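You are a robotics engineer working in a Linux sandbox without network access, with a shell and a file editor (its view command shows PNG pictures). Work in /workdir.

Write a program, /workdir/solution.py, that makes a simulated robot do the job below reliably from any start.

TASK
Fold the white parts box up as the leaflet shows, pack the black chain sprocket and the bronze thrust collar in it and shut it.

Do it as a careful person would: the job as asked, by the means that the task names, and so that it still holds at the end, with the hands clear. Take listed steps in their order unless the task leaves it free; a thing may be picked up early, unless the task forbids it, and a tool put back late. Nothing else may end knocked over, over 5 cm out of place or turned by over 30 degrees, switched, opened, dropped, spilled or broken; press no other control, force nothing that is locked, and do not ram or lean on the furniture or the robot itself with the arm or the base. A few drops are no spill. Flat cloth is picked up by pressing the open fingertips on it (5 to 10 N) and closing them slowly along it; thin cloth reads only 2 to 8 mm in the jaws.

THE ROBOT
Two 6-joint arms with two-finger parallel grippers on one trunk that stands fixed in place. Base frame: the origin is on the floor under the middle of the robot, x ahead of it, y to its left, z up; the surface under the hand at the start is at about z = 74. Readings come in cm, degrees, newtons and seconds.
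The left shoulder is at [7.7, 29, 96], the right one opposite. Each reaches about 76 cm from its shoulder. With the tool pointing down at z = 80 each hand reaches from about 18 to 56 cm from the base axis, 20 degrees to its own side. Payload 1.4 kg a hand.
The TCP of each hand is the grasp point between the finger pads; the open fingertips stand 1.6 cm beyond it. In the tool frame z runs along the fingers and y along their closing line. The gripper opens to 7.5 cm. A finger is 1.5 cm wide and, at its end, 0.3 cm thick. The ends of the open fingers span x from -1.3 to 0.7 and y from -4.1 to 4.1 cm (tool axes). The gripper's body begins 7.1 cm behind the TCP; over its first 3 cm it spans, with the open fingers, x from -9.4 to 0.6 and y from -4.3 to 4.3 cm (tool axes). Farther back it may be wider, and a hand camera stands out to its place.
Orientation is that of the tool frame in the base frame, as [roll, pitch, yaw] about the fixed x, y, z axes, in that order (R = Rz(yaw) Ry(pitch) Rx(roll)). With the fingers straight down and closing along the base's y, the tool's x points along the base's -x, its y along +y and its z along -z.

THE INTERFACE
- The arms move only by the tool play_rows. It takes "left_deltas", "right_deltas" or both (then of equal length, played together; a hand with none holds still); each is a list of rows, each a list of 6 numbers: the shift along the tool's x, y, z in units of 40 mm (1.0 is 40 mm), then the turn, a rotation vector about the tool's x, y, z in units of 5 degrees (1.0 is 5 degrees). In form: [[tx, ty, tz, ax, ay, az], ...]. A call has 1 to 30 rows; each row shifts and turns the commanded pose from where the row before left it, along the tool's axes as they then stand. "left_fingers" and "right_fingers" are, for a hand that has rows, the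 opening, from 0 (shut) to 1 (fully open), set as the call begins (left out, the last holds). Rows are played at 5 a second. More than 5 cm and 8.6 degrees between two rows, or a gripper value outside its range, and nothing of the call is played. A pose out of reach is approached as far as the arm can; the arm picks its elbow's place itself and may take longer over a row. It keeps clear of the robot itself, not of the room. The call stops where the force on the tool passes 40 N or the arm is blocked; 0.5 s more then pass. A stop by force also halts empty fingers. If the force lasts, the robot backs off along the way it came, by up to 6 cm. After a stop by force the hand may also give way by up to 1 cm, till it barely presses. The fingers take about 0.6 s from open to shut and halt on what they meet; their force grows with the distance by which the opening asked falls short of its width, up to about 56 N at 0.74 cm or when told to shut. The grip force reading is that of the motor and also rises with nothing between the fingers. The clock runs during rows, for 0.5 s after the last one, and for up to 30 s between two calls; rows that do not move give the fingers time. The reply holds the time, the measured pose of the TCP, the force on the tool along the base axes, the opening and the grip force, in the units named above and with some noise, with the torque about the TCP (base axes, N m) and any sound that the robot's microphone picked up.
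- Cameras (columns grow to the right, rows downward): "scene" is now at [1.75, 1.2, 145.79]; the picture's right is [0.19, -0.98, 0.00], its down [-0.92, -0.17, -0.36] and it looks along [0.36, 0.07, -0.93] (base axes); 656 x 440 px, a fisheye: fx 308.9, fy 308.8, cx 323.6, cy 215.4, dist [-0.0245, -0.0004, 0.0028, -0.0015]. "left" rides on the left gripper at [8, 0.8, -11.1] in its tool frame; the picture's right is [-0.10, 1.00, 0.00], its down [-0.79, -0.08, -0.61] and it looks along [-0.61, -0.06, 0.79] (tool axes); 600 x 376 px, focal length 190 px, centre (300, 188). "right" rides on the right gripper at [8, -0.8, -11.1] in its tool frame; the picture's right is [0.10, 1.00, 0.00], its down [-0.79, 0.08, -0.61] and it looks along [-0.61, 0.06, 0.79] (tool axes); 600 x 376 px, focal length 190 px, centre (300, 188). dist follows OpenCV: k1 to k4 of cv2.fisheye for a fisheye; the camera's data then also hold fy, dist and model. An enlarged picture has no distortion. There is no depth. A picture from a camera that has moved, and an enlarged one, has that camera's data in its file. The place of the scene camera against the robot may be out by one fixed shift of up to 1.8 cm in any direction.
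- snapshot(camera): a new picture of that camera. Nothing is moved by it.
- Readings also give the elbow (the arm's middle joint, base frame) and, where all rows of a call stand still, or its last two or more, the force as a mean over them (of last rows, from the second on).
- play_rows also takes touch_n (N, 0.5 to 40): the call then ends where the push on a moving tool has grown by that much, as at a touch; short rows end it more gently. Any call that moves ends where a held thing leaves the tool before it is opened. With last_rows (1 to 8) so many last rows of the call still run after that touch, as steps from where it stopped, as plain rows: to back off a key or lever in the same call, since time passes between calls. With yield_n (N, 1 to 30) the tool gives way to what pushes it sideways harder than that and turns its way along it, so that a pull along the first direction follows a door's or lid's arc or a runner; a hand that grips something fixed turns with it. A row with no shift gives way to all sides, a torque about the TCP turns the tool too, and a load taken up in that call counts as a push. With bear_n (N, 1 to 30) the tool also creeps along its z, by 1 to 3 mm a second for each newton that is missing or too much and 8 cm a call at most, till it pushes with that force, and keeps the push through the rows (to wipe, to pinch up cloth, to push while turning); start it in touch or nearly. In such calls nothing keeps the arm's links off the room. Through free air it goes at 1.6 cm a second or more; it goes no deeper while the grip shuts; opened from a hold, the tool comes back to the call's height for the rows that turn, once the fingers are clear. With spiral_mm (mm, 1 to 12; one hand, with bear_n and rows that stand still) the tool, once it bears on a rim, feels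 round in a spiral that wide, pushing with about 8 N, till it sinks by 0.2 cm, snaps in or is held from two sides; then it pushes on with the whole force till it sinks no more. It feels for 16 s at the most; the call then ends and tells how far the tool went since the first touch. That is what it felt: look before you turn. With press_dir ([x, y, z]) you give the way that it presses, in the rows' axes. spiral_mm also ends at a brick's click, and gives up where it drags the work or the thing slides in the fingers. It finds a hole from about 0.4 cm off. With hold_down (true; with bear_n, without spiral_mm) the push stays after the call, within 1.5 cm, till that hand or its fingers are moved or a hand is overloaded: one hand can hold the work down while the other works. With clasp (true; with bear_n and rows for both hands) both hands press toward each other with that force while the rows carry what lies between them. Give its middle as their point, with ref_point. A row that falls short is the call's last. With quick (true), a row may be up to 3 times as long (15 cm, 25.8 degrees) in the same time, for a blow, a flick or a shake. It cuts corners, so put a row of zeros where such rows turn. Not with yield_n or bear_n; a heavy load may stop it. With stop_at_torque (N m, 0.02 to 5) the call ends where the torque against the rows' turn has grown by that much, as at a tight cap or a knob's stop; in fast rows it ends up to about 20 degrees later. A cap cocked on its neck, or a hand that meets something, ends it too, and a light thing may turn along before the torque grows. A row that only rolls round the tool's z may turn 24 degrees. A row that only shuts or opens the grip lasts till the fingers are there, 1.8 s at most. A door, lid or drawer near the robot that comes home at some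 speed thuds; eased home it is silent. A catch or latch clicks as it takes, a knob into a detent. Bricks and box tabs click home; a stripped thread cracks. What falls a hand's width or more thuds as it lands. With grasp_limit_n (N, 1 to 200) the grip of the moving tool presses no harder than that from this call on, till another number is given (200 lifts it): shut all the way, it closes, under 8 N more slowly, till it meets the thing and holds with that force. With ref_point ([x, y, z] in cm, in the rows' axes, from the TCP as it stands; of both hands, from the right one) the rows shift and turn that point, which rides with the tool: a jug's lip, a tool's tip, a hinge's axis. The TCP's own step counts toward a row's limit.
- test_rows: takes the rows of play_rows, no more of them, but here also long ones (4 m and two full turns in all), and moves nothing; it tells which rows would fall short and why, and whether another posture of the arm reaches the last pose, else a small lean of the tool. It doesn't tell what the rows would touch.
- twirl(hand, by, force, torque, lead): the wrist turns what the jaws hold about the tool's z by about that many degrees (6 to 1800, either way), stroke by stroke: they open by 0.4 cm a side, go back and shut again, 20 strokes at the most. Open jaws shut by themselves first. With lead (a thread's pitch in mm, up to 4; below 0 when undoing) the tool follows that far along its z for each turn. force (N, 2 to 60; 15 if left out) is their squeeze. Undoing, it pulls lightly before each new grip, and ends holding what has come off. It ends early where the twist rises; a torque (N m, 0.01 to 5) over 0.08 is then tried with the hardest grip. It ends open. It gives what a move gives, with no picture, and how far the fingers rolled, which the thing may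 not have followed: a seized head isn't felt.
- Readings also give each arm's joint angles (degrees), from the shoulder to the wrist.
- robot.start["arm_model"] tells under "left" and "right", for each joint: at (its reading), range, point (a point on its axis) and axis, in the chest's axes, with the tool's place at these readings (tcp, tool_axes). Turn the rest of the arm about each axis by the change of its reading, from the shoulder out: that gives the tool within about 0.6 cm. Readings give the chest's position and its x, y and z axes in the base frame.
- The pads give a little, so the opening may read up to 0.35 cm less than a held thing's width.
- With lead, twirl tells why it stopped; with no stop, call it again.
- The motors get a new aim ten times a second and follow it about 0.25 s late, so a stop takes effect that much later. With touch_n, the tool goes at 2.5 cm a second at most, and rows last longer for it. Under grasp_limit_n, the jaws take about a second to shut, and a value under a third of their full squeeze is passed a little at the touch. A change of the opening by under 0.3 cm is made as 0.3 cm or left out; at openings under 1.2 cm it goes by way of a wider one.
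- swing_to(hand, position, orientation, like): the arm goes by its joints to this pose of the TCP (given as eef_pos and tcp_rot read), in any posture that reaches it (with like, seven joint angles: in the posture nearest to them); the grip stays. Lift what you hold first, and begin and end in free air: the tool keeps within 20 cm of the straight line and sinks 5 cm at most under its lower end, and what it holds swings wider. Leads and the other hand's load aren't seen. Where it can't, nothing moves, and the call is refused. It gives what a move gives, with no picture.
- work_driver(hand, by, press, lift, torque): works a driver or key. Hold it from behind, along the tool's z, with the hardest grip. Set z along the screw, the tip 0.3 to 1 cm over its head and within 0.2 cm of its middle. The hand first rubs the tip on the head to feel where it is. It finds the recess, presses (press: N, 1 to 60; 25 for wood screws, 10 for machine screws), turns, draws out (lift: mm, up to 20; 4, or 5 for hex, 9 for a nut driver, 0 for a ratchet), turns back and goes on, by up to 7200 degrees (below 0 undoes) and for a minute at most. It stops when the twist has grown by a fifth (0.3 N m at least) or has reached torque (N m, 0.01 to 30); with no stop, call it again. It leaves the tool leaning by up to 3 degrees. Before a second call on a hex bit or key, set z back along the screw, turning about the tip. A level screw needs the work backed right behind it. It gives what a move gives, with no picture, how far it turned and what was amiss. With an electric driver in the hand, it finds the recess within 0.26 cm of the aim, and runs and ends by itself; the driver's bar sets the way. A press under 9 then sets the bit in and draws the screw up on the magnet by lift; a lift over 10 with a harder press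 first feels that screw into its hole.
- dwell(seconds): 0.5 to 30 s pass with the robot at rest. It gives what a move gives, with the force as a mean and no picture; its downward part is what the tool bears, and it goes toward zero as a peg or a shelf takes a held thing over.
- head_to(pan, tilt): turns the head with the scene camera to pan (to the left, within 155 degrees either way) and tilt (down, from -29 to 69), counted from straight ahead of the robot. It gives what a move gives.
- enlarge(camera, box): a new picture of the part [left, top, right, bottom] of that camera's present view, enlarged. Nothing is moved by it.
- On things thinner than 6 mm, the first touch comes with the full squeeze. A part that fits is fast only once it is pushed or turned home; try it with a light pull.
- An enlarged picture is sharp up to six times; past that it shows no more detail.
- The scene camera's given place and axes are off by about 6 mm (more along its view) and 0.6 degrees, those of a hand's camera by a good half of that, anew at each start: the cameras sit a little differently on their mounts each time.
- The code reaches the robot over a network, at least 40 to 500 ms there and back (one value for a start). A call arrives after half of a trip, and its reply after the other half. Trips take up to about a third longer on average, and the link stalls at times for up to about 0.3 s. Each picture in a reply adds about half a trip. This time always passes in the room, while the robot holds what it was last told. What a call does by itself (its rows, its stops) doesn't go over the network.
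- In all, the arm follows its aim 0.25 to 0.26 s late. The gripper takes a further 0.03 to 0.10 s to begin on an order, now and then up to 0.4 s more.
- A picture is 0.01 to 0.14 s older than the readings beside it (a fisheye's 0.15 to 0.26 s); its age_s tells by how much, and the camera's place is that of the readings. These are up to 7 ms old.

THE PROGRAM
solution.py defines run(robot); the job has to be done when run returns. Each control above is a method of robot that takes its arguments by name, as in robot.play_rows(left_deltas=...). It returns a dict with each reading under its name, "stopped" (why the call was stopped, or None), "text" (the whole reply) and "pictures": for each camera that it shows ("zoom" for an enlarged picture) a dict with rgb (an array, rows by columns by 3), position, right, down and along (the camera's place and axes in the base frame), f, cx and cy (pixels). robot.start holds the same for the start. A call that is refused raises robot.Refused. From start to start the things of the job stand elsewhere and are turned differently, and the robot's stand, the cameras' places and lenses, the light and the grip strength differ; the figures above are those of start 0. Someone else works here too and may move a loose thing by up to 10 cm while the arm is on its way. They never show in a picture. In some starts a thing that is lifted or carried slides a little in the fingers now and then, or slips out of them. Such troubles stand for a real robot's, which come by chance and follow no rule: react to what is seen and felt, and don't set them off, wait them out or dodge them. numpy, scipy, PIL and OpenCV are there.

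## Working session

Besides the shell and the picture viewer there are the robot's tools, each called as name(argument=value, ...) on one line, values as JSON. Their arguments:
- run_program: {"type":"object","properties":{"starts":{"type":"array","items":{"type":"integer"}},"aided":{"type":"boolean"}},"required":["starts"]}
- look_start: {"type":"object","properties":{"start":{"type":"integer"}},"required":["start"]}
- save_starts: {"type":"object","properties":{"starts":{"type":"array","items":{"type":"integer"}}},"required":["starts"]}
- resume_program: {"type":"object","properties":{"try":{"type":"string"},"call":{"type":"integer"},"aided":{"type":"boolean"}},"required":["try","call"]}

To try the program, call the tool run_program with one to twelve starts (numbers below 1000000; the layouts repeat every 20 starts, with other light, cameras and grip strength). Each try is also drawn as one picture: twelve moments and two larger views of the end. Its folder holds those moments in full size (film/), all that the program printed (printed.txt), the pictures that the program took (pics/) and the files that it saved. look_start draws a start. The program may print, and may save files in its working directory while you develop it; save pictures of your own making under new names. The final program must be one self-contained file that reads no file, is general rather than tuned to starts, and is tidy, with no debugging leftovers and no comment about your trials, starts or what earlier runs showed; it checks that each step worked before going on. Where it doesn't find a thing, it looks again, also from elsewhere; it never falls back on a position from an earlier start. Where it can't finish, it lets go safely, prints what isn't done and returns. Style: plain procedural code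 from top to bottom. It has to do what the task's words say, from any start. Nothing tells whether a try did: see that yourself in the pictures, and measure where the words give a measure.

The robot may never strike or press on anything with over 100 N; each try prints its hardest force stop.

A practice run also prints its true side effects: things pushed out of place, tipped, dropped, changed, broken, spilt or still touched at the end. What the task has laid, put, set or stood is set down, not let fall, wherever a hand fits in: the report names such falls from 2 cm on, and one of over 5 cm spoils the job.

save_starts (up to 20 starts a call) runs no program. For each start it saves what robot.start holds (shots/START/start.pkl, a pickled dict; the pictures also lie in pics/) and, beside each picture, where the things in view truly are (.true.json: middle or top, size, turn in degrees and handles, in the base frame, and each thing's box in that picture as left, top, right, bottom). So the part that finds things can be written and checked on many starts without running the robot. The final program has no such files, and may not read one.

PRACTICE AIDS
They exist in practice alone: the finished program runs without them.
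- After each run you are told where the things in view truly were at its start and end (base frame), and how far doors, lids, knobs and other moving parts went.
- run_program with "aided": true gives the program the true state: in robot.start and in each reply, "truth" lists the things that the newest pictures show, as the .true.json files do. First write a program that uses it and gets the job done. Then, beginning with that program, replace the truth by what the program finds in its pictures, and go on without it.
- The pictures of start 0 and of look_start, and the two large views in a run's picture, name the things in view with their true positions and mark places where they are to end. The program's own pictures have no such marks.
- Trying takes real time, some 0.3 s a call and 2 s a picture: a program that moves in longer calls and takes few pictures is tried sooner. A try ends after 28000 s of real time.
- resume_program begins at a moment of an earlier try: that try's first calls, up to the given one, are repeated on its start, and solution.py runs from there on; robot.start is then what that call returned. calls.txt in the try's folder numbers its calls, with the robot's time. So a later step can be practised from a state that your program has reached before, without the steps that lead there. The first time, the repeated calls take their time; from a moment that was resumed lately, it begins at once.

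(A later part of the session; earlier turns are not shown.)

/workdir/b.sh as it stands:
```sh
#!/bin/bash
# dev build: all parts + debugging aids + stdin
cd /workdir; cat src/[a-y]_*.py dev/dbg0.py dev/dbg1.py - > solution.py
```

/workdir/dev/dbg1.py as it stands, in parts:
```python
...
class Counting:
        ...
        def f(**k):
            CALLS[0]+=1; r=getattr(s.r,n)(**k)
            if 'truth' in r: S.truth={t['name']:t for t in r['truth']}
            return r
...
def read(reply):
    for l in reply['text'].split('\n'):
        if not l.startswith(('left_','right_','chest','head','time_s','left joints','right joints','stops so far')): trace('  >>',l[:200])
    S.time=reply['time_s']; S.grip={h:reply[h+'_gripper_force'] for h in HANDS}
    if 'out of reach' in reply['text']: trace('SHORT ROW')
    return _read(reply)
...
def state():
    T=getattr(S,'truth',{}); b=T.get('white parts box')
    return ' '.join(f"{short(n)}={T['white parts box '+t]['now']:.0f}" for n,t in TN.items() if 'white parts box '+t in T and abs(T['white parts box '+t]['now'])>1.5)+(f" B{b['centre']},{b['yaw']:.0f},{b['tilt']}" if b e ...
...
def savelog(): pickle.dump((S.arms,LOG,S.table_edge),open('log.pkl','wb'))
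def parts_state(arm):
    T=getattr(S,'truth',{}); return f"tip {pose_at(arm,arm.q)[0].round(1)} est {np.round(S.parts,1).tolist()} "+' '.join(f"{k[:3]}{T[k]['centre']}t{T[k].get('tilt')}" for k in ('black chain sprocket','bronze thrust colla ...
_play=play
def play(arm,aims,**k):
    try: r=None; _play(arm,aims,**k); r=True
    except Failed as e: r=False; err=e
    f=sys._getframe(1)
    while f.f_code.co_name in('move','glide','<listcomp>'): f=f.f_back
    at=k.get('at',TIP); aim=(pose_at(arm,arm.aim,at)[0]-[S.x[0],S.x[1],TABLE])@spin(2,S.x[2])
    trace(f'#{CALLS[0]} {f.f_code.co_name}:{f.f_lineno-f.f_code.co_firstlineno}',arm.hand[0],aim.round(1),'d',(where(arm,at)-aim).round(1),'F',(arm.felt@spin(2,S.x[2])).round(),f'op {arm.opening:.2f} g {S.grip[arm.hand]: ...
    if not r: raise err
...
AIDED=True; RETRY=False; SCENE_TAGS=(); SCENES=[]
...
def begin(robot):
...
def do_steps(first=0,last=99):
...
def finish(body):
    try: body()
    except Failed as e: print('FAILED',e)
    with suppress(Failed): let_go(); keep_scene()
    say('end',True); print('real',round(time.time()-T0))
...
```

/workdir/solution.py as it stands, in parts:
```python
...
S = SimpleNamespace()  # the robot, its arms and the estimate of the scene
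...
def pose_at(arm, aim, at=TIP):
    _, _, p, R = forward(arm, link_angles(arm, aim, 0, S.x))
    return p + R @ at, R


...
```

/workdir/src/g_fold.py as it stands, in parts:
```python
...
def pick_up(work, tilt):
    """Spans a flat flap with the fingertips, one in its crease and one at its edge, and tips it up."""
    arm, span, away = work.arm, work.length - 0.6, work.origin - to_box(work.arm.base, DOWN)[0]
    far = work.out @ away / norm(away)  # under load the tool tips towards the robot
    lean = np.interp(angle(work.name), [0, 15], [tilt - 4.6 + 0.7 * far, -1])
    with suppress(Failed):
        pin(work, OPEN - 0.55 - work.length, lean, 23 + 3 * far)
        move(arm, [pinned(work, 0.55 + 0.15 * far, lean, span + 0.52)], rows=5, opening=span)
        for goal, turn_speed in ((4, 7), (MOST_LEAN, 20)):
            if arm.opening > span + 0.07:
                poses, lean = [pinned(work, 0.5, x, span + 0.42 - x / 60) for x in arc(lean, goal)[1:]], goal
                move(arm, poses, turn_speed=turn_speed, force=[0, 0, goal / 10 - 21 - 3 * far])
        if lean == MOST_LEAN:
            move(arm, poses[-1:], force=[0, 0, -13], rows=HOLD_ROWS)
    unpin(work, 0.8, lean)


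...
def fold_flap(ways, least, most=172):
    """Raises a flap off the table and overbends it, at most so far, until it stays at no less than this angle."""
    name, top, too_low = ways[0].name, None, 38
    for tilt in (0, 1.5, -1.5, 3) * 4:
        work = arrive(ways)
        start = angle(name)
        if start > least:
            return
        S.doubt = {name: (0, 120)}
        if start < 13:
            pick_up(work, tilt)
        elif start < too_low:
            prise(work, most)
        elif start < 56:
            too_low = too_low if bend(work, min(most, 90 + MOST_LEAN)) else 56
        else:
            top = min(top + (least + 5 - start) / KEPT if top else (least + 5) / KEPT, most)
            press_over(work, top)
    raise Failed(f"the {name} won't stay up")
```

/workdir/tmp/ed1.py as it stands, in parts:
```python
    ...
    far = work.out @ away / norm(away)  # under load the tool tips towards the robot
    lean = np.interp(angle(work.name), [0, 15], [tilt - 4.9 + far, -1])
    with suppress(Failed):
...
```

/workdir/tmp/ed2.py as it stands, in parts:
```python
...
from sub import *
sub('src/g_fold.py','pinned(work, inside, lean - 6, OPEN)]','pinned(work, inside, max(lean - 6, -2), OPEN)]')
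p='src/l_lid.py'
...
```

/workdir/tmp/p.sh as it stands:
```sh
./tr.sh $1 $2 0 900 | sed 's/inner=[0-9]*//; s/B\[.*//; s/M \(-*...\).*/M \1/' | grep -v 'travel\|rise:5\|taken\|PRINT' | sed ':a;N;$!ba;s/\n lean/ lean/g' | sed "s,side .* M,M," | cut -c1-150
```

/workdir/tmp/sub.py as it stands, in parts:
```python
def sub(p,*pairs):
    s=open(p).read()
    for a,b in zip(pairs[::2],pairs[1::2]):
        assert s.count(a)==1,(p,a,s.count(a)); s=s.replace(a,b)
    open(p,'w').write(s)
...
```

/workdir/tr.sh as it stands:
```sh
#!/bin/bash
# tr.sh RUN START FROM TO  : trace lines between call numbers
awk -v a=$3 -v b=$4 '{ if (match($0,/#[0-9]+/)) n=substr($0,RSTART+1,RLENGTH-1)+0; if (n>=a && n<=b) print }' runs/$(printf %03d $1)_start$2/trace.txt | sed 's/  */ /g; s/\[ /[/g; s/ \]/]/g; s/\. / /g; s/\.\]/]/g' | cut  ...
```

resume_program(try="049_start1", call=85, aided=true)

```text
start 1: the program ran to its end; ended at 430 s after 145 calls; force stops 1, the hardest at 40 N; side effects: none; picture: runs/075_start1/film.png
truly, at the start (base frame, cm): white parts box middle [43.1, 10.2, 74.1], turned 0.0 degrees; black chain sprocket middle [53.2, -16.7, 74.8], turned -79.0 degrees; white parts box inside top [43.1, 10.4, 74.3], turned 0.0 degrees; bronze thrust collar middle [38.2, -13.8, 74.8], turned 54.0 degrees; white parts box left lid wing middle [33.9, 30.9, 74.1], turned to 0.0 degrees (shut 90.0, open 0.0); white parts box lid flap middle [43.3, 40.0, 74.1], turned to 0.0 degrees (shut 90.0, open 0.0); white parts box lid middle [43.2, 30.5, 74.1], turned to 0.0 degrees (shut 90.0, open 0.0); white parts box left back ear middle [32.8, 20.5, 74.1], turned to 0.0 degrees (shut 90.0, open 0.0); white parts box back wall middle [43.2,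 20.6, 74.1], turned to -0.0 degrees (shut 90.0, open 0.0); white parts box right lid wing middle [52.5, 30.8, 74.1], turned to 0.0 degrees (shut 90.0, open 0.0); white parts box left side middle [32.7, 10.3, 74.1], turned to -0.0 degrees (shut 90.0, open 0.0); white parts box right back ear middle [53.6, 20.4, 74.1], turned to 0.0 degrees (shut 90.0, open 0.0)
truly, at the end (base frame, cm): white parts box middle [37.7, 15.7, 74.2], turned -1.0 degrees; black chain sprocket middle [49.5, -33.1, 74.8], turned -98.0 degrees; white parts box inside top [37.7, 15.9, 74.3], turned -1.0 degrees; bronze thrust collar middle [39.3, -33.7, 74.8], turned 26.0 degrees; white parts box lid flap middle [38.0, 45.3, 75.1], turned to 23.4 degrees (shut 90.0, open 0.0); white parts box lid middle [37.9, 36.1, 74.1], turned to 0.0 degrees (shut 90.0, open 0.0); white parts box left lid wing middle [28.8, 36.5, 75.0], turned to 23.3 degrees (shut 90.0, open 0.0); white parts box right lid wing middle [47.1, 36.3, 74.9], turned to 21.7 degrees (shut 90.0, open 0.0); white parts box back wall middle [37.8, 26.2, 74.1], turned to 0.0 degrees (shut 90.0, open 0.0); white parts box left back ear middle [27.7, 26.1, 75.3], turned to 0.2 degrees (shut 90.0, open 0.0); white parts box right back ear middle [46.3, 25.9, 76.8], turned to -1.2 degrees (shut 90.0, open 0.0); white parts box left side middle [27.5, 15.8, 75.3], turned to 24.9 degrees (shut 90.0, open 0.0); white parts box right side middle [46.1, 15.6, 76.8], turned to 73.4 degrees (shut 90.0, open 0.0); white parts box front wall middle [37.6, 5.3, 74.2], turned to -0.0 degrees (shut 90.0, open 0.0); white parts box left front ear middle [27.4, 5.6, 75.3], turned to 0.0 degrees (shut 90.0, open 0.0); white parts box right front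 ear middle [46.1, 5.4, 76.8], turned to -1.2 degrees (shut 90.0, open 0.0)
truly, parts that move: white parts box left lid wing turns from 90 (shut) to 0 (open) degrees: 0 at the start, 0 to 46.9 on the way, 23.3 at the end; white parts box lid flap turns from 90 (shut) to 0 (open) degrees: 0 at the start, 0 to 47.3 on the way, 23.4 at the end; white parts box lid turns from 90 (shut) to 0 (open) degrees: 0 at the start, -0.1 to 0.1 on the way, 0 at the end; white parts box left back ear turns from 90 (shut) to 0 (open) degrees: 0 at the start, 0 to 0.3 on the way, 0.2 at the end; white parts box back wall turns from 90 (shut) to 0 (open) degrees: -0 at the start, -0.1 to 0.5 on the way, 0 at the end; white parts box right lid wing turns from 90 (shut) to 0 (open) degrees: 0 at the start, -0.1 to 46.9 on the way, 21.7 at the end; white parts box left side turns from 90 (shut) to 0 (open) degrees: -0 at the start, -0 to 50.2 on the way, 24.9 at the end; white parts box right back ear turns from 90 (shut) to 0 (open) degrees: 0 at the start, -1.4 to 0.1 on the way, -1.2 at the end
429 #230 end flap=23 s-=25 w-=23 s+=73 w+=22 B[37.7, 15.7, 74.2],-1,0
```

```bash
cd /workdir; ./tr.sh 75 1 0 900 | sed 's/inner=[0-9]*//; s/B\[.*//' | grep -v 'travel\|rise:5\|taken\|PRINT\|pin:2\|unpin:2\|park' | cut -c1-130
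```

```text
 look 0 #87 l ok=True 123/0.99 dpose [-0.6 1.2] 1.3 {} 0.1s  
#89 pin:3 l [-10 0 -0.4] d [-0.5 0.3 0.7] F [-2 6 30] op 7.49 g 0  
#90 pin:4 l [-10 0 -0.1] d [-0.5 0.4 0.5] F [1 1 19] op 7.46 g 0  
#91 pick_up:7 l [-9.9 0 0] d [-1.1 0.4 0.3] F [-2 -0 16] op 4.98 g 6  
#92 unpin:1 l [-10.6 0 0.2] d [0.7 0.4 0.2] F [1 0 7] op 7.46 g 0  
== 168 #93 pick_up s- l 0  
 look 1 #95 l ok=True 123/0.99 dpose [-0.7 1.2] 1.4 {} 0.5s  
#97 pin:3 l [-10 0 -0.3] d [-0.5 0.2 0.5] F [-5 4 26] op 7.44 g 0  
#98 pin:4 l [-10 0 0] d [-0.6 0.4 0.2] F [-2 0 16] op 7.46 g 0  
#99 pick_up:7 l [-9.9 0 0.1] d [-1.1 0.5 0.2] F [-4 1 18] op 4.98 g 5  
#100 unpin:1 l [-10.6 0 0.2] d [-1.1 0.3 0.5] F [-2 1 2] op 7.48 g 0  
== 181 #101 pick_up s- l 1.5  
 look 2 #103 l ok=True 122/0.99 dpose [-0.7 1.2] 1.2 {} 0.4s  
#105 pin:3 l [-10 0 -0.5] d [-0.5 0.3 0.8] F [-2 4 30] op 7.45 g 0  
#106 pin:4 l [-10 0 -0.2] d [-0.5 0.4 0.7] F [-0 0 23] op 7.44 g 0  
#107 pick_up:7 l [-9.9 0 -0] d [-1.6 0.3 0.3] F [-0 1 21] op 5.00 g 4  
#108 pick_up:11 l [-9.8 0 0.5] d [-1.6 0.3 0.2] F [-4 2 24] op 4.88 g 0  
#109 unpin:1 l [-10.6 0 0.2] d [-2 0.3 0.4] F [-1 3 12] op 7.44 g 0  
== 197 #110 pick_up s- l -1.5  
 look 3 #112 l ok=True 125/1.00 dpose [-0.7 1.2] 1.2 {} 0.4s  
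#114 pin:3 l [-10 0 -0.4] d [-0.5 0.5 0.5] F [-6 5 27] op 7.44 g 0  
#115 pin:4 l [-10 0 -0.1] d [-0.7 0.6 0.2] F [-4 2 18] op 7.46 g 0  
#116 pick_up:7 l [-9.9 0 0] d [-1.5 0.5 0.2] F [-5 1 18] op 5.18 g 12  
#117 pick_up:11 l [-9.8 0 0.5] d [-1.5 0.6 0.2] F [-6 1 23] op 5.18 g 12  s-=12 
#118 pick_up:11 l [-8.9 0 1.9] d [-1.3 0.5 0.2] F [-7 0 13] op 5.05 g 9  s-=50 
#119 pick_up:13 l [-8.9 0 1.9] d [-1.3 0.5 0.3] F [-7 -1 12] op 5.05 g 9  s-=50 
#120 unpin:1 l [-9.9 0 2.5] d [-0.9 0.5 0.3] F [3 1 2] op 7.42 g 0  s-=25 
== 221 #121 pick_up s- l 0  s-=25 
 look 4 #123 l ok=True 124/0.99 dpose [-0.7 1.3] 1.2 {} 0.5s  s-=25 
 look 5 #125 l ok=True 128/0.98 dpose [-0.8 1.2] 1.1 {} 0.1s  s-=25 
#127 pin:3 l [9.9 0 -0.3] d [-0.4 0.2 0.5] F [-2 0 8] op 7.43 g 0  s-=25 
#128 pin:4 l [9.9 0 0] d [-0.6 0.4 -0] F [-2 -1 18] op 7.43 g 0  s-=25 
#129 pick_up:7 l [9.7 0 0.1] d [0.3 0.3 -0.3] F [6 0 20] op 5.09 g 8  s-=25 
#130 pick_up:11 l [9.8 0 0.5] d [0 0.4 -0.3] F [6 -1 18] op 5.09 g 8  s-=25 s+=8 
 >> stopped in row 15 (left hand): the arm was blocked (hand on something outside); the commanded pose is now the measured one
#131 pick_up:11 l [8.9 0 1.8] d [-0.1 0.4 0.4] F [-2 1 4] op 5.03 g 5  s-=25 s+=44 
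#132 pick_up:13 l [8.9 0 1.8] d [-0.7 0.5 -0.4] F [-6 3 26] op 5.00 g 4  s-=25 s+=45 
#133 unpin:1 l [9.9 0 2.5] d [-0 0.4 0.1] F [-1 -0 6] op 7.46 g 0  s-=25 s+=18 
== 248 #134 pick_up s+ l 0  s-=25 s+=18 
 look 6 #138 l ok=True 114/0.99 dpose [-0.8 1.2] 1.5 {} 0.5s  s-=25 s+=18 
#140 pin:3 l [9.7 0 -0.1] d [-0.3 0.3 0.3] F [-0 -0 9] op 7.50 g 0  s-=25 s+=18 
#141 pin:4 l [9.7 0 0.2] d [-0.5 0.4 -0.2] F [2 -1 16] op 7.48 g 0  s-=25 s+=18 
#142 prise:6 l [9.4 0 0.2] d [-0.4 0.3 -0.3] F [5 -0 18] op 7.09 g 9  s-=25 s+=19 
#143 prise:9 l [9.3 0 0.5] d [-0.5 0.5 -0.3] F [5 1 22] op 6.74 g 7  s-=25 s+=26 
 >> stopped in row 9 (left hand): the arm was blocked (hand on something outside); the commanded pose is now the measured one
#144 prise:10 l [8.2 0 2.4] d [-0.3 0.6 -0.2] F [-2 1 6] op 4.82 g 8  s-=25 s+=62 
#145 prise:11 l [8.2 0 2.4] d [-1 0.7 -1] F [-2 2 24] op 4.82 g 6  s-=25 s+=62 
#146 unpin:1 l [8.8 0 2.5] d [0.3 0.9 0.2] F [-1 0 4] op 7.46 g 0  s-=25 s+=32 
== 274 #147 prise s+ l 172  s-=25 s+=32 
 look 7 #151 l ok=True 99/0.99 dpose [-0.8 1.1] 1.5 {} 0.4s  s-=25 s+=32 
#153 pin:3 l [9.1 0 -0.1] d [-0.6 0.2 0.3] F [-3 1 9] op 7.50 g 0  s-=25 s+=31 
#154 pin:4 l [9.1 0 0.2] d [-0.7 0.4 -0.1] F [2 -2 15] op 7.48 g 0  s-=25 s+=31 
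#155 prise:6 l [8.8 0 0.2] d [-1 0.4 -0.2] F [3 -1 19] op 5.75 g 2  s-=25 s+=52 
#156 prise:9 l [9.2 0 0.5] d [-3.2 0.3 -0.5] F [1 0 24] op 2.78 g 10  s-=25 s+=88 
#157 prise:10 l [8.2 0 2.1] d [-3.1 0.4 -2] F [-6 3 29] op 1.44 g 3  s-=25 s+=135 
#158 prise:11 l [8.2 0 2.1] d [-1.7 0.3 -1.7] F [1 0 14] op 0.28 g 13  s-=25 s+=130 
#159 unpin:1 l [9.3 0 2.5] d [0.5 0.4 0.3] F [-1 -0 2] op 7.46 g 0  s-=25 s+=74 
== 299 #160 prise s+ l 172  s-=25 s+=74 
 look 8 #163 l ok=True 102/0.97 dpose [-0.9 1.1] 1.3 {} 0.4s  s-=25 s+=74 
 look 9 #165 l ok=True 71/0.95 dpose [-1 1] 1.5 {} 0.1s s-=25 s+=74 
#167 pin:3 l [8.7 22 -0.3] d [-0.5 0.7 0.7] F [-1 -0 8] op 7.49 g 0 s-=25 s+=74 
 >> stopped in row 6 (left hand): the force on the tool passed its limit at 40 N (the readings are from after the stop); the comma
#168 pin:4 l [8 22.7 0.3] d [0 0 0] F [-2 1 4] op 7.48 g 0 STOP s-=25 s+=74 
#169 unpin:1 l [10.1 22 0.2] d [-1.5 0.9 0] F [-7 2 7] op 7.46 g 0 s-=25 s+=74 
== 314 #170 pick_up w+ l 0 s-=25 s+=74 
 look 10 #174 l ok=True 70/0.93 dpose [-0.9 1.1] 1.1 {'w+': -2.6} 0.4s s-=25 s+=74 
#176 pin:3 l [8.7 22 -0.2] d [-0.2 -0 0.3] F [-0 0 8] op 7.49 g 0 s-=25 s+=74 
#177 pin:4 l [8.7 22 0.1] d [-0.3 0 -0.2] F [-0 -0 17] op 7.50 g 0 s-=25 s+=74 
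#178 pick_up:7 l [8.8 22 0.2] d [-0.1 0.1 -0.3] F [0 1 23] op 4.30 g 12 s-=25 s+=74 w+=2 
#179 pick_up:11 l [8.9 22 0.4] d [-0.4 -0 -0.2] F [6 1 20] op 4.30 g 11 s-=25 s+=74 w+=8 
#180 pick_up:11 l [8.1 22 1.6] d [-0.8 -0.1 -0.5] F [-2 0 25] op 4.30 g 11 s-=25 s+=74 w+=46 
#181 pick_up:13 l [8.1 22 1.6] d [-0.3 0.1 0.2] F [-3 2 20] op 4.30 g 10 s-=25 s+=74 w+=47 
#182 unpin:1 l [9.4 22 2.5] d [0.1 0.1 0.2] F [-1 -0 1] op 7.46 g 0 s-=25 s+=74 w+=22 
== 339 #183 pick_up w+ l 1.5 s-=25 s+=74 w+=22 
 look 11 #186 l ok=True 66/0.93 dpose [-1.1 1] 1.3 {'w+': -2.9} 0.4s s-=25 s+=74 w+=22 
 look 12 #189 l ok=True 80/0.91 dpose [-0.9 1] 1.5 {} 0.1s  s-=25 s+=74 
#190 carry:2 l [8 0 3.2] d [0 -0 -0] F [-0 -1 2] op 4.99 g 0  s-=25 s+=74 
#191 carry:3 l [8 0 3.2] d [-0.4 0.1 0] F [-1 -1 6] op 0.22 g 54  s-=25 s+=88 
#192 carry:7 l [8 0 3.2] d [-0 -0.5 0.2] F [-5 3 0] op 0.22 g 54  s-=25 s+=90 
#193 carry:8 l [8 0 3.2] d [0.1 -0.4 0.2] F [0 -0 -1] op 4.01 g 0  s-=25 s+=74 
== 361 #193 carry [36.5 18 0]  s-=25 s+=74 
#194 station:25 l [8 0 9] d [-0.2 -0.3 -0.3] F [0 1 -2] op 4.01 g 0  s-=25 s+=74 
 look 13 #195 l ok=True 59/0.88 dpose [-0.8 1] 1.2 {} 0.1s  s-=25 s+=74 
 look 14 #197 l ok=True 84/0.90 dpose [-0.8 1] 1.0 {} 0.1s s-=25 s+=74 w+=22 
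#199 pin:3 l [-8.7 22 -0.4] d [-0.4 -0.1 0.8] F [-2 -4 28] op 7.48 g 0 s-=25 s+=74 w+=22 
#200 pin:4 l [-8.7 22 -0.1] d [-0.5 -0.1 0.6] F [1 -2 20] op 7.46 g 0 s-=25 s+=74 w+=22 
#201 pick_up:7 l [-9.1 22 0.1] d [-1.5 -0.2 0.2] F [4 -1 16] op 4.12 g 3 s-=25 s+=74 w+=22 
#202 unpin:1 l [-10.2 22 0.2] d [1.6 -0.1 0.4] F [-1 -3 8] op 7.48 g 0 s-=25 s+=74 w+=22 
== 376 #203 pick_up w- l 0 s-=25 s+=74 w+=22 
 look 15 #205 l ok=True 89/0.97 dpose [-0.8 1.2] 1.0 {'w-': 4.9} 0.4s s-=25 s+=74 w+=22 
#207 pin:3 l [-8.7 22 -0.2] d [-0.4 -0.1 0.5] F [-4 -3 25] op 7.49 g 0 s-=25 s+=74 w+=22 
#208 pin:4 l [-8.7 22 0.1] d [-0.6 -0.2 0.3] F [-0 1 14] op 7.49 g 0 s-=25 s+=74 w+=22 
#209 pick_up:7 l [-9.1 22 0.2] d [-0.8 -0.3 0.1] F [1 -1 19] op 4.31 g 12 s-=25 s+=74 w+=22 
#210 pick_up:11 l [-8.9 22 0.5] d [-0.5 -0.3 0.2] F [-4 -2 23] op 4.30 g 12 s-=25 w-=9 s+=74 w+=22 
#211 pick_up:11 l [-8.1 22 1.6] d [-0.3 -0.3 0.2] F [-5 -2 17] op 4.25 g 9 s-=25 w-=47 s+=74 w+=22 
#212 pick_up:13 l [-8.1 22 1.6] d [-0.2 -0.4 0.3] F [-4 -1 12] op 4.25 g 9 s-=25 w-=47 s+=74 w+=22 
#213 unpin:1 l [-9.5 22 2.5] d [-0.5 -0.3 0.3] F [3 -1 2] op 7.42 g 0 s-=25 w-=23 s+=74 w+=22 
== 399 #214 pick_up w- l 1.5 s-=25 w-=23 s+=74 w+=22 
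 look 16 #216 l ok=True 88/0.91 dpose [-0.9 1.1] 1.4 {'w-': 4.7} 0.4s s-=25 w-=23 s+=74 w+=22 
 look 17 #218 l ok=True 181/0.86 dpose [-0.8 1] 1.6 {} 0.1s s-=25 w-=23 s+=74 w+=22 
#220 pin:3 l [-3.2 29 -0.3] d [-0.1 -0.1 0.7] F [-2 -2 13] op 7.44 g 0 s-=25 w-=23 s+=74 w+=22 
#221 pin:4 l [-3.2 29 0] d [-0.1 -0.1 0.4] F [0 -2 17] op 7.43 g 0 s-=25 w-=23 s+=74 w+=22 
#222 pick_up:7 l [-3.2 29.2 0.1] d [-0.1 0.8 0.1] F [-3 -2 15] op 4.30 g 10 s-=25 w-=23 s+=73 w+=22 
#223 pick_up:11 l [-3.2 29.2 0.5] d [-0.2 0.9 0.1] F [2 5 18] op 4.30 g 9 flap=8 s-=25 w-=23 s+=73 w+=22 
#224 pick_up:11 l [-3.2 28.4 1.6] d [-0.1 0.7 0.4] F [2 4 21] op 4.28 g 8 flap=47 s-=25 w-=23 s+=73 w+=22 
#225 pick_up:13 l [-3.2 28.4 1.6] d [-0 0.7 0.5] F [2 2 17] op 4.30 g 8 flap=47 s-=25 w-=23 s+=73 w+=22 
#226 unpin:1 l [-3.2 29.7 2.5] d [-0.1 0.6 0.4] F [0 1 1] op 7.45 g 0 flap=23 s-=25 w-=23 s+=73 w+=22 
== 427 #227 pick_up flap l 0 flap=23 s-=25 w-=23 s+=73 w+=22 
 look 18 #230 l ok=True 184/0.88 dpose [-1 1] 1.8 {} 0.4s flap=23 s-=25 w-=23 s+=73 w+=22 
== 429 #230 end flap=23 s-=25 w-=23 s+=73 w+=22 
```

```bash
cd /workdir; export OMP_NUM_THREADS=1; cat > tmp/ed5.py <<'EOF'
import sys; sys.path.insert(0,'tmp')
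from sub import *
sub('src/g_fold.py','tilt - 4.9 + far','tilt - 4.6 + 0.7 * far','for tilt in (0, 1.5, -1.5) * 4:','for tilt in (0, 1.5, -1.5, 3) * 4:')
sub('dev/dbg1.py',"'' if r else 'STOP',state())","'' if r else 'STOP',state() if f.f_code.co_name not in('take','convey','steer','set_down') else parts_state(arm))",
"_play=play\n","""def parts_state(arm):
    T=getattr(S,'truth',{}); return f"tip {pose_at(arm,arm.q)[0].round(1)} est {np.round(S.parts,1).tolist()} "+' '.join(f"{k[:3]}{T[k]['centre']}t{T[k].get('tilt')}" for k in ('black chain sprocket','bronze thrust collar') if k in T)
_play=play
""")
EOF
python3 tmp/ed5.py; cat > tmp/run_all.py <<'EOF'
def run(robot):
    global RETRY, AIDED
    RETRY=True; AIDED=False
    finish(lambda:(begin(robot),do_steps(0,99)))
EOF
./b.sh < tmp/run_all.py; python3 -c "import ast;ast.parse(open('solution.py').read())"; python3 dry.py 7 | tail -1; rm -rf src_075; cp -r src src_075; sed -n '/^def fold_flap/,$p' src/g_fold.py | head -8
```

```text
848s 368 shut_lid lid l cpu 0.1
def fold_flap(ways, least, most=172):
    """Raises a flap off the table and overbends it, at most so far, until it stays at no less than this angle."""
    name, top, too_low = ways[0].name, None, 38
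    for tilt in (0, 1.5, -1.5, 3) * 4:
        work = arrive(ways)
        start = angle(name)
        if start > least:
            return
```

run_program(starts=[19,11,18,28,20,22,25,27,29,30,33,35], aided=true)

```text
start 19: the program ran to its end; ended at 1447 s after 628 calls; force stops 3, the hardest at 40 N; side effects: none; picture: runs/076_start19/film.png
truly, at the start (base frame, cm): white parts box middle [33.8, 5.4, 74.1], turned -4.0 degrees; black chain sprocket middle [60.6, -13.6, 74.8], turned 154.0 degrees; white parts box inside top [33.8, 5.5, 74.3], turned -4.0 degrees; bronze thrust collar middle [48.9, -15.0, 74.8], turned 38.0 degrees; white parts box back wall middle [34.6, 15.8, 74.1], turned to -0.0 degrees (shut 90.0, open 0.0); white parts box left side middle [23.4, 6.1, 74.1], turned to -0.0 degrees (shut 90.0, open 0.0); white parts box left back ear middle [24.2, 16.3, 74.1], turned to 0.0 degrees (shut 90.0, open 0.0); white parts box right side middle [44.2, 4.6, 74.1], turned to -0.0 degrees (shut 90.0, open 0.0); white parts box front wall middle [33.1, -5.0, 74.1], turned to -0.0 degrees (shut 90.0, open 0.0); white parts box right back ear middle [44.9, 14.8, 74.1], turned to 0.0 degrees (shut 90.0, open 0.0); white parts box left front ear middle [22.7, -4.1, 74.1], turned to -0.0 degrees (shut 90.0, open 0.0); white parts box wall top middle [32.8, -8.1, 74.1], turned to -0.0 degrees (shut 90.0, open 0.0); white parts box lid middle [35.3, 25.6, 74.1], turned to 0.0 degrees (shut 90.0, open 0.0); white parts box inner wall middle [32.6, -11.2, 74.1], turned to -0.0 degrees (shut 90.0, open 0.0); white parts box left lid wing middle [26.0, 26.6, 74.1], turned to 0.0 degrees (shut 90.0, open 0.0); white parts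 box right front ear middle [43.5, -5.6, 74.1], turned to -0.0 degrees (shut 90.0, open 0.0)
truly, at the end (base frame, cm): white parts box middle [43.9, -12.7, 74.1], turned -16.0 degrees; black chain sprocket middle [40.7, -11.8, 75.1], turned 30.0 degrees; white parts box inside top [43.9, -12.5, 74.3], turned -16.0 degrees; bronze thrust collar middle [47.0, -11.7, 75.1], turned -90.0 degrees; white parts box wall top middle [41.8, -19.7, 79.7], turned to 82.2 degrees (shut 90.0, open 0.0); white parts box front wall middle [41.7, -20.0, 76.9], turned to 89.5 degrees (shut 90.0, open 0.0); white parts box inner wall middle [41.9, -19.4, 77.0], turned to 97.0 degrees (shut 90.0, open 0.0); white parts box lid flap middle [45.5, -7.0, 93.3], turned to 54.2 degrees (shut 90.0, open 0.0); white parts box left side middle [36.5, -10.5, 76.9], turned to 89.5 degrees (shut 90.0, open 0.0); white parts box left lid wing middle [39.1, -3.5, 85.3], turned to 89.8 degrees (shut 90.0, open 0.0); white parts box right side middle [51.2, -14.9, 76.9], turned to 89.0 degrees (shut 90.0, open 0.0); white parts box lid middle [46.6, -3.5, 85.5], turned to 51.0 degrees (shut 90.0, open 0.0); white parts box right lid wing middle [52.9, -7.6, 85.3], turned to 89.8 degrees (shut 90.0, open 0.0); white parts box left back ear middle [41.4, -4.2, 76.9], turned to 86.9 degrees (shut 90.0, open 0.0); white parts box right back ear middle [50.6, -6.8, 77.0], turned to 86.5 degrees (shut 90.0, open 0.0); white parts box back wall middle [46.5, -3.7, 76.3], turned to 51.5 degrees (shut 90.0, open 0.0)
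truly, parts that move: white parts box back wall turns from 90 (shut) to 0 (open) degrees: -0 at the start, -2.5 to 90.5 on the way, 51.5 at the end; white parts box left side turns from 90 (shut) to 0 (open) degrees: -0 at the start, -0 to 128.5 on the way, 89.5 at the end; white parts box left back ear turns from 90 (shut) to 0 (open) degrees: 0 at the start, 0 to 147 on the way, 86.9 at the end; white parts box right side turns from 90 (shut) to 0 (open) degrees: -0 at the start, -0 to 134.9 on the way, 89 at the end; white parts box front wall turns from 90 (shut) to 0 (open) degrees: -0 at the start, -0.2 to 90.5 on the way, 89.5 at the end; white parts box right back ear turns from 90 (shut) to 0 (open) degrees: 0 at the start, -1.1 to 147 on the way, 86.5 at the end; white parts box left front ear turns from 90 (shut) to 0 (open) degrees: -0 at the start, -0 to 145.9 on the way, 89.6 at the end; white parts box wall top turns from 90 (shut) to 0 (open) degrees: -0 at the start, -0.3 to 82.3 on the way, 82.2 at the end
the left hand stopped short: stopped in row 2 (left hand): the force on the tool passed its limit at 40 N (the readings are from after the stop); the commanded pose is now the measured one; trying again
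the left hand stopped short: stopped in row 9 (left hand): the force on the tool passed its limit at 40 N (the readings are from after the stop); the commanded pose is now the measured one; trying again
the left hand stopped short: stopped in row 9 (left hand): the arm was blocked; the commanded pose is now the measured one; trying again
the left hand stopped short: stopped in row 9 (left hand): the arm was blocked; the commanded pose is now the measured one; trying again
the lid isn't seen; trying again
the lid isn't seen; trying again
the lid isn't seen; trying again
the box isn't seen; trying again
a pose is out of the left arm's reach; trying again
FAILED a pose is out of the left arm's reach
1446 #628 end front=90 top=82 inner=97 back=52 lid=51 flap=54 s-=90 w-=90 e-+=87 s+=89 w+=90 e++=86 B[43.9, -12.7, 74.1],-16,0
real 1850

start 11: the program ran to its end; ended at 1463 s after 681 calls; force stops 7, the hardest at 48 N; side effects: none; picture: runs/076_start11/film.png
truly, at the start (base frame, cm): white parts box middle [28.4, 18.3, 74.1], turned -17.0 degrees; black chain sprocket middle [36.8, -6.4, 74.8], turned 119.0 degrees; white parts box inside top [28.4, 18.4, 74.3], turned -17.0 degrees; bronze thrust collar middle [27.3, -12.2, 74.8], turned -147.0 degrees; white parts box inner wall middle [23.4, 2.5, 74.1], turned to -0.0 degrees (shut 90.0, open 0.0); white parts box right front ear middle [35.2, 5.4, 74.1], turned to -0.0 degrees (shut 90.0, open 0.0); white parts box wall top middle [24.3, 5.4, 74.1], turned to -0.0 degrees (shut 90.0, open 0.0); white parts box left side middle [18.4, 21.4, 74.1], turned to -0.0 degrees (shut 90.0, open 0.0); white parts box back wall middle [31.5, 28.2, 74.1], turned to -0.0 degrees (shut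 90.0, open 0.0); white parts box front wall middle [25.3, 8.3, 74.1], turned to -0.0 degrees (shut 90.0, open 0.0); white parts box right side middle [38.3, 15.2, 74.1], turned to -0.0 degrees (shut 90.0, open 0.0); white parts box left back ear middle [21.5, 31.2, 74.1], turned to 0.0 degrees (shut 90.0, open 0.0); white parts box left front ear middle [15.4, 11.6, 74.1], turned to -0.0 degrees (shut 90.0, open 0.0); white parts box right back ear middle [41.4, 25.0, 74.1], turned to 0.0 degrees (shut 90.0, open 0.0); white parts box lid middle [34.5, 37.7, 74.1], turned to 0.0 degrees (shut 90.0, open 0.0); white parts box left lid wing middle [25.7, 40.8, 74.1], turned to 0.0 degrees (shut 90.0, open 0.0)
truly, at the end (base frame, cm): white parts box middle [34.1, 0.2, 74.1], turned -11.0 degrees; black chain sprocket middle [32.1, 0.9, 75.1], turned 145.0 degrees; white parts box inside top [34.2, 0.4, 74.3], turned -11.0 degrees; bronze thrust collar middle [37.2, -2.1, 75.1], turned -64.0 degrees; white parts box left back ear middle [30.8, 8.3, 76.9], turned to 89.8 degrees (shut 90.0, open 0.0); white parts box wall top middle [32.7, -7.0, 79.7], turned to 78.8 degrees (shut 90.0, open 0.0); white parts box back wall middle [35.6, 7.9, 76.9], turned to 87.8 degrees (shut 90.0, open 0.0); white parts box front wall middle [32.7, -7.3, 76.9], turned to 89.6 degrees (shut 90.0, open 0.0); white parts box inner wall middle [32.8, -6.6, 77.1], turned to 100.3 degrees (shut 90.0, open 0.0); white parts box lid flap middle [32.9, -6.2, 76.9], turned to 85.8 degrees (shut 90.0, open 0.0); white parts box right back ear middle [40.1, 6.5, 76.9], turned to 89.8 degrees (shut 90.0, open 0.0); white parts box left lid wing middle [27.1, 2.0, 77.3], turned to 88.8 degrees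 (shut 90.0, open 0.0); white parts box lid middle [34.3, 0.9, 79.4], turned to 94.1 degrees (shut 90.0, open 0.0); white parts box left side middle [26.6, 1.7, 76.9], turned to 89.6 degrees (shut 90.0, open 0.0); box leaflet middle [68.3, 30.9, 87.3], turned -92.0 degrees; white parts box right lid wing middle [41.1, -0.6, 77.3], turned to 94.5 degrees (shut 90.0, open 0.0)
truly, parts that move: white parts box inner wall turns from 90 (shut) to 0 (open) degrees: -0 at the start, -0 to 132.6 on the way, 100.3 at the end; white parts box right front ear turns from 90 (shut) to 0 (open) degrees: -0 at the start, -2.5 to 146 on the way, 89.9 at the end; white parts box wall top turns from 90 (shut) to 0 (open) degrees: -0 at the start, -0.4 to 79.4 on the way, 78.8 at the end; white parts box left side turns from 90 (shut) to 0 (open) degrees: -0 at the start, -0 to 129.9 on the way, 89.6 at the end; white parts box back wall turns from 90 (shut) to 0 (open) degrees: -0 at the start, -2.7 to 90.5 on the way, 87.8 at the end; white parts box front wall turns from 90 (shut) to 0 (open) degrees: -0 at the start, -0.1 to 90.5 on the way, 89.6 at the end; white parts box right side turns from 90 (shut) to 0 (open) degrees: -0 at the start, -0 to 135.7 on the way, 89.6 at the end; white parts box left back ear turns from 90 (shut) to 0 (open) degrees: 0 at the start, 0 to 147.5 on the way, 89.8 at the end
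the right hand stopped short: stopped in row 1 (right hand): the held thing left the tool; the commanded pose is now the measured one; trying again
the left hand stopped short: stopped in row 9 (left hand): the arm was blocked (hand on something outside); the commanded pose is now the measured one; trying again
the left hand stopped short: out of reach; trying again
the left hand stopped short: stopped in row 4 (left hand): the force on the tool passed its limit at 48 N (the readings are from after the stop); the commanded pose is now the measured one; trying again
the left hand stopped short: stopped in row 4 (left hand): the force on the tool passed its limit at 48 N (the readings are from after the stop); the commanded pose is now the measured one; trying again
the left hand stopped short: stopped in row 3 (left hand): the force on the tool passed its limit at 44 N (the readings are from after the stop); the commanded pose is now the measured one; trying again
1462 #681 end front=90 top=79 inner=100 back=88 lid=94 flap=86 s-=90 w-=89 e-+=90 w+=94 e++=90 B[34.1, 0.2, 74.1],-11,0
real 1775

start 18: the program ran to its end; ended at 1563 s after 798 calls; force stops 1, the hardest at 40 N; side effects: none; picture: runs/076_start18/film.png
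truly, at the start (base frame, cm): white parts box middle [28.8, 29.9, 74.1], turned -160.0 degrees; black chain sprocket middle [38.2, -8.7, 74.8], turned 78.0 degrees; white parts box inside top [28.9, 29.7, 74.3], turned -160.0 degrees; bronze thrust collar middle [50.9, -7.2, 74.8], turned -3.0 degrees; white parts box back wall middle [32.3, 20.1, 74.1], turned to -0.0 degrees (shut 90.0, open 0.0); white parts box right side middle [19.0, 26.4, 74.1], turned to -0.0 degrees (shut 90.0, open 0.0); white parts box left side middle [38.7, 33.4, 74.1], turned to -0.0 degrees (shut 90.0, open 0.0); white parts box right back ear middle [22.5, 16.7, 74.1], turned to 0.0 degrees (shut 90.0, open 0.0); white parts box left back ear middle [42.1, 23.7, 74.1], turned to 0.0 degrees (shut 90.0, open 0.0); white parts box front wall middle [25.3, 39.7, 74.1], turned to -0.0 degrees (shut 90.0, open 0.0); white parts box wall top middle [24.3, 42.6, 74.1], turned to -0.0 degrees (shut 90.0, open 0.0); white parts box left front ear middle [35.2, 43.0, 74.1], turned to -0.0 degrees (shut 90.0, open 0.0); white parts box lid middle [35.7, 10.7, 74.1], turned to 0.0 degrees (shut 90.0, open 0.0); white parts box inner wall middle [23.3, 45.5, 74.1], turned to -0.0 degrees (shut 90.0, open 0.0); white parts box right lid wing middle [27.0, 7.3, 74.1], turned to 0.0 degrees (shut 90.0, open 0.0); white parts box left lid wing middle [44.5, 13.6, 74.1], turned to 0.0 degrees (shut 90.0, open 0.0)
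truly, at the end (base frame, cm): white parts box middle [42.7, 7.8, 74.1], turned -170.0 degrees; black chain sprocket middle [45.5, 7.9, 75.1], turned 128.0 degrees; white parts box inside top [42.7, 7.6, 74.3], turned -170.0 degrees; bronze thrust collar middle [40.6, 5.2, 75.1], turned 69.0 degrees; white parts box wall top middle [41.4, 15.0, 79.7], turned to 86.1 degrees (shut 90.0, open 0.0); white parts box front wall middle [41.4, 15.3, 76.9], turned to 89.5 degrees (shut 90.0, open 0.0); white parts box inner wall middle [41.5, 14.6, 77.0], turned to 93.2 degrees (shut 90.0, open 0.0); white parts box right side middle [35.1, 6.4, 76.9], turned to 89.9 degrees (shut 90.0, open 0.0); white parts box lid flap middle [43.7, 1.9, 93.4], turned to 51.9 degrees (shut 90.0, open 0.0); white parts box right lid wing middle [37.0, -0.8, 85.3], turned to 92.5 degrees (shut 90.0, open 0.0); white parts box lid middle [44.3, -1.7, 85.4], turned to 51.4 degrees (shut 90.0, open 0.0); white parts box left side middle [50.3, 9.1, 76.9], turned to 89.1 degrees (shut 90.0, open 0.0); white parts box right back ear middle [39.3, -0.4, 76.9], turned to 87.2 degrees (shut 90.0, open 0.0)
truly, parts that move: white parts box back wall turns from 90 (shut) to 0 (open) degrees: -0 at the start, -1.7 to 90.5 on the way, 51.1 at the end; white parts box right side turns from 90 (shut) to 0 (open) degrees: -0 at the start, -0 to 127.2 on the way, 89.9 at the end; white parts box left side turns from 90 (shut) to 0 (open) degrees: -0 at the start, -0 to 134 on the way, 89.1 at the end; white parts box right back ear turns from 90 (shut) to 0 (open) degrees: 0 at the start, 0 to 147.1 on the way, 87.2 at the end; white parts box left back ear turns from 90 (shut) to 0 (open) degrees: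 0 at the start, -0.6 to 147.3 on the way, 86.6 at the end; white parts box front wall turns from 90 (shut) to 0 (open) degrees: -0 at the start, -0.1 to 90.5 on the way, 89.5 at the end; white parts box wall top turns from 90 (shut) to 0 (open) degrees: -0 at the start, -0.3 to 86.3 on the way, 86.1 at the end; white parts box left front ear turns from 90 (shut) to 0 (open) degrees: -0 at the start, -0.6 to 142.8 on the way, 89.6 at the end
the ('side', 1) won't stay up; trying again
the lid isn't seen; trying again
the box isn't seen; trying again
the lid isn't seen; trying again
the box isn't seen; trying again
the box isn't seen; trying again
FAILED the box isn't seen
1562 #798 end front=90 top=86 inner=93 lid=51 flap=52 s-=89 s+=90 w+=92 e++=87 B[42.7, 7.8, 74.1],-170,0
real 1955

start 28: the program ran to its end; ended at 1279 s after 572 calls; force stops 2, the hardest at 40 N; side effects: none; picture: runs/076_start28/film.png
truly, at the start (base frame, cm): white parts box middle [30.0, 4.0, 74.1], turned 19.0 degrees; black chain sprocket middle [55.1, -3.4, 74.8], turned -4.0 degrees; white parts box inside top [29.9, 4.1, 74.3], turned 19.0 degrees; bronze thrust collar middle [24.6, -20.1, 74.8], turned 82.0 degrees; white parts box inner wall middle [35.4, -11.7, 74.1], turned to -0.0 degrees (shut 90.0, open 0.0); white parts box wall top middle [34.4, -8.8, 74.1], turned to -0.0 degrees (shut 90.0, open 0.0); white parts box front wall middle [33.4, -5.9, 74.1], turned to -0.0 degrees (shut 90.0, open 0.0); white parts box left front ear middle [23.5, -9.1, 74.1], turned to -0.0 degrees (shut 90.0, open 0.0); white parts box back wall middle [26.6, 13.8, 74.1], turned to -0.0 degrees (shut 90.0, open 0.0); white parts box right front ear middle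 [43.1, -2.4, 74.1], turned to -0.0 degrees (shut 90.0, open 0.0); white parts box left side middle [20.1, 0.6, 74.1], turned to -0.0 degrees (shut 90.0, open 0.0); white parts box left back ear middle [16.8, 10.3, 74.1], turned to 0.0 degrees (shut 90.0, open 0.0); white parts box right side middle [39.8, 7.3, 74.1], turned to -0.0 degrees (shut 90.0, open 0.0); white parts box right back ear middle [36.5, 17.0, 74.1], turned to 0.0 degrees (shut 90.0, open 0.0); white parts box lid middle [23.4, 23.2, 74.1], turned to -0.0 degrees (shut 90.0, open 0.0); white parts box left lid wing middle [14.5, 20.5, 74.1], turned to 0.0 degrees (shut 90.0, open 0.0)
truly, at the end (base frame, cm): white parts box middle [38.1, 5.8, 74.1], turned -3.0 degrees; black chain sprocket middle [35.5, 5.3, 75.1], turned 53.0 degrees; white parts box inside top [38.1, 6.0, 74.3], turned -3.0 degrees; bronze thrust collar middle [30.0, -33.2, 74.8], turned 42.0 degrees; white parts box left lid wing middle [31.9, 26.8, 76.3], turned to 88.5 degrees (shut 90.0, open 0.0); white parts box lid flap middle [39.5, 34.5, 76.0], turned to 55.9 degrees (shut 90.0, open 0.0); white parts box lid middle [39.1, 26.1, 74.1], turned to -0.0 degrees (shut 90.0, open 0.0); white parts box right lid wing middle [46.2, 26.0, 76.2], turned to 93.7 degrees (shut 90.0, open 0.0); white parts box left back ear middle [33.8, 13.6, 76.8], turned to 85.4 degrees (shut 90.0, open 0.0); white parts box back wall middle [38.6, 16.2, 74.1], turned to 0.0 degrees (shut 90.0, open 0.0); white parts box right back ear middle [43.2, 13.1, 76.9], turned to 85.0 degrees (shut 90.0, open 0.0); box leaflet middle [60.8, 28.9, 87.3], turned -82.0 degrees; white parts box left side middle [30.5, 6.2, 76.9], turned to 91.3 degrees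 (shut 90.0, open 0.0); white parts box wall top middle [37.7, -1.6, 79.7], turned to 88.4 degrees (shut 90.0, open 0.0); white parts box front wall middle [37.7, -1.9, 76.9], turned to 89.5 degrees (shut 90.0, open 0.0); white parts box right side middle [45.7, 5.4, 76.9], turned to 90.1 degrees (shut 90.0, open 0.0)
truly, parts that move: white parts box inner wall turns from 90 (shut) to 0 (open) degrees: -0 at the start, -0 to 123.2 on the way, 90.9 at the end; white parts box wall top turns from 90 (shut) to 0 (open) degrees: -0 at the start, -0.2 to 89.7 on the way, 88.4 at the end; white parts box front wall turns from 90 (shut) to 0 (open) degrees: -0 at the start, -0.2 to 90.6 on the way, 89.5 at the end; white parts box left front ear turns from 90 (shut) to 0 (open) degrees: -0 at the start, -0 to 146.8 on the way, 89.6 at the end; white parts box back wall turns from 90 (shut) to 0 (open) degrees: -0 at the start, -1.6 to 0.6 on the way, 0 at the end; white parts box right front ear turns from 90 (shut) to 0 (open) degrees: -0 at the start, -0.3 to 147.3 on the way, 89.6 at the end; white parts box left side turns from 90 (shut) to 0 (open) degrees: -0 at the start, -0 to 133.8 on the way, 91.3 at the end; white parts box left back ear turns from 90 (shut) to 0 (open) degrees: 0 at the start, 0 to 146.1 on the way, 85.4 at the end
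the right hand stopped short: stopped in row 1 (right hand): the force on the tool passed its limit at 40 N (the readings are from after the stop); the commanded pose is now the measured one; trying again
the left hand stopped short: stopped in row 9 (left hand): the force on the tool passed its limit at 40 N (the readings are from after the stop); the commanded pose is now the measured one; trying again
a part isn't found; trying again
a part isn't found; trying again
a part isn't found; trying again
a part isn't found; trying again
a part isn't found; trying again
FAILED a part isn't found
1278 #572 end front=90 top=88 flap=56 s-=91 w-=88 e-+=85 s+=90 w+=94 e++=85 B[38.1, 5.8, 74.1],-3,0
real 1453

start 20: the program ran to its end; ended at 96 s after 77 calls; force stops 0; side effects: none; picture: runs/076_start20/film.png
truly, at the start (base frame, cm): white parts box middle [39.0, 14.9, 74.1], turned 6.0 degrees; black chain sprocket middle [40.5, -20.7, 74.8], turned -58.0 degrees; white parts box inside top [39.0, 15.1, 74.3], turned 6.0 degrees; bronze thrust collar middle [61.5, -8.5, 74.8], turned -108.0 degrees; white parts box inner wall middle [40.9, -1.6, 74.1], turned to -0.0 degrees (shut 90.0, open 0.0); white parts box left front ear middle [29.8, 3.6, 74.1], turned to -0.0 degrees (shut 90.0, open 0.0); white parts box left side middle [28.7, 13.7, 74.1], turned to -0.0 degrees (shut 90.0, open 0.0); white parts box wall top middle [40.5, 1.5, 74.1], turned to -0.0 degrees (shut 90.0, open 0.0); white parts box left back ear middle [27.6, 23.9, 74.1], turned to 0.0 degrees (shut 90.0, open 0.0); white parts box front wall middle [40.2, 4.5, 74.1], turned to -0.0 degrees (shut 90.0, open 0.0); white parts box back wall middle [37.9, 25.3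, 74.1], turned to -0.0 degrees (shut 90.0, open 0.0); white parts box left lid wing middle [27.5, 34.4, 74.1], turned to 0.0 degrees (shut 90.0, open 0.0); white parts box lid middle [36.8, 35.1, 74.1], turned to 0.0 degrees (shut 90.0, open 0.0); white parts box right front ear middle [50.5, 5.9, 74.1], turned to -0.0 degrees (shut 90.0, open 0.0); white parts box right side middle [49.4, 16.1, 74.1], turned to -0.0 degrees (shut 90.0, open 0.0); white parts box right back ear middle [48.2, 26.3, 74.1], turned to 0.0 degrees (shut 90.0, open 0.0)
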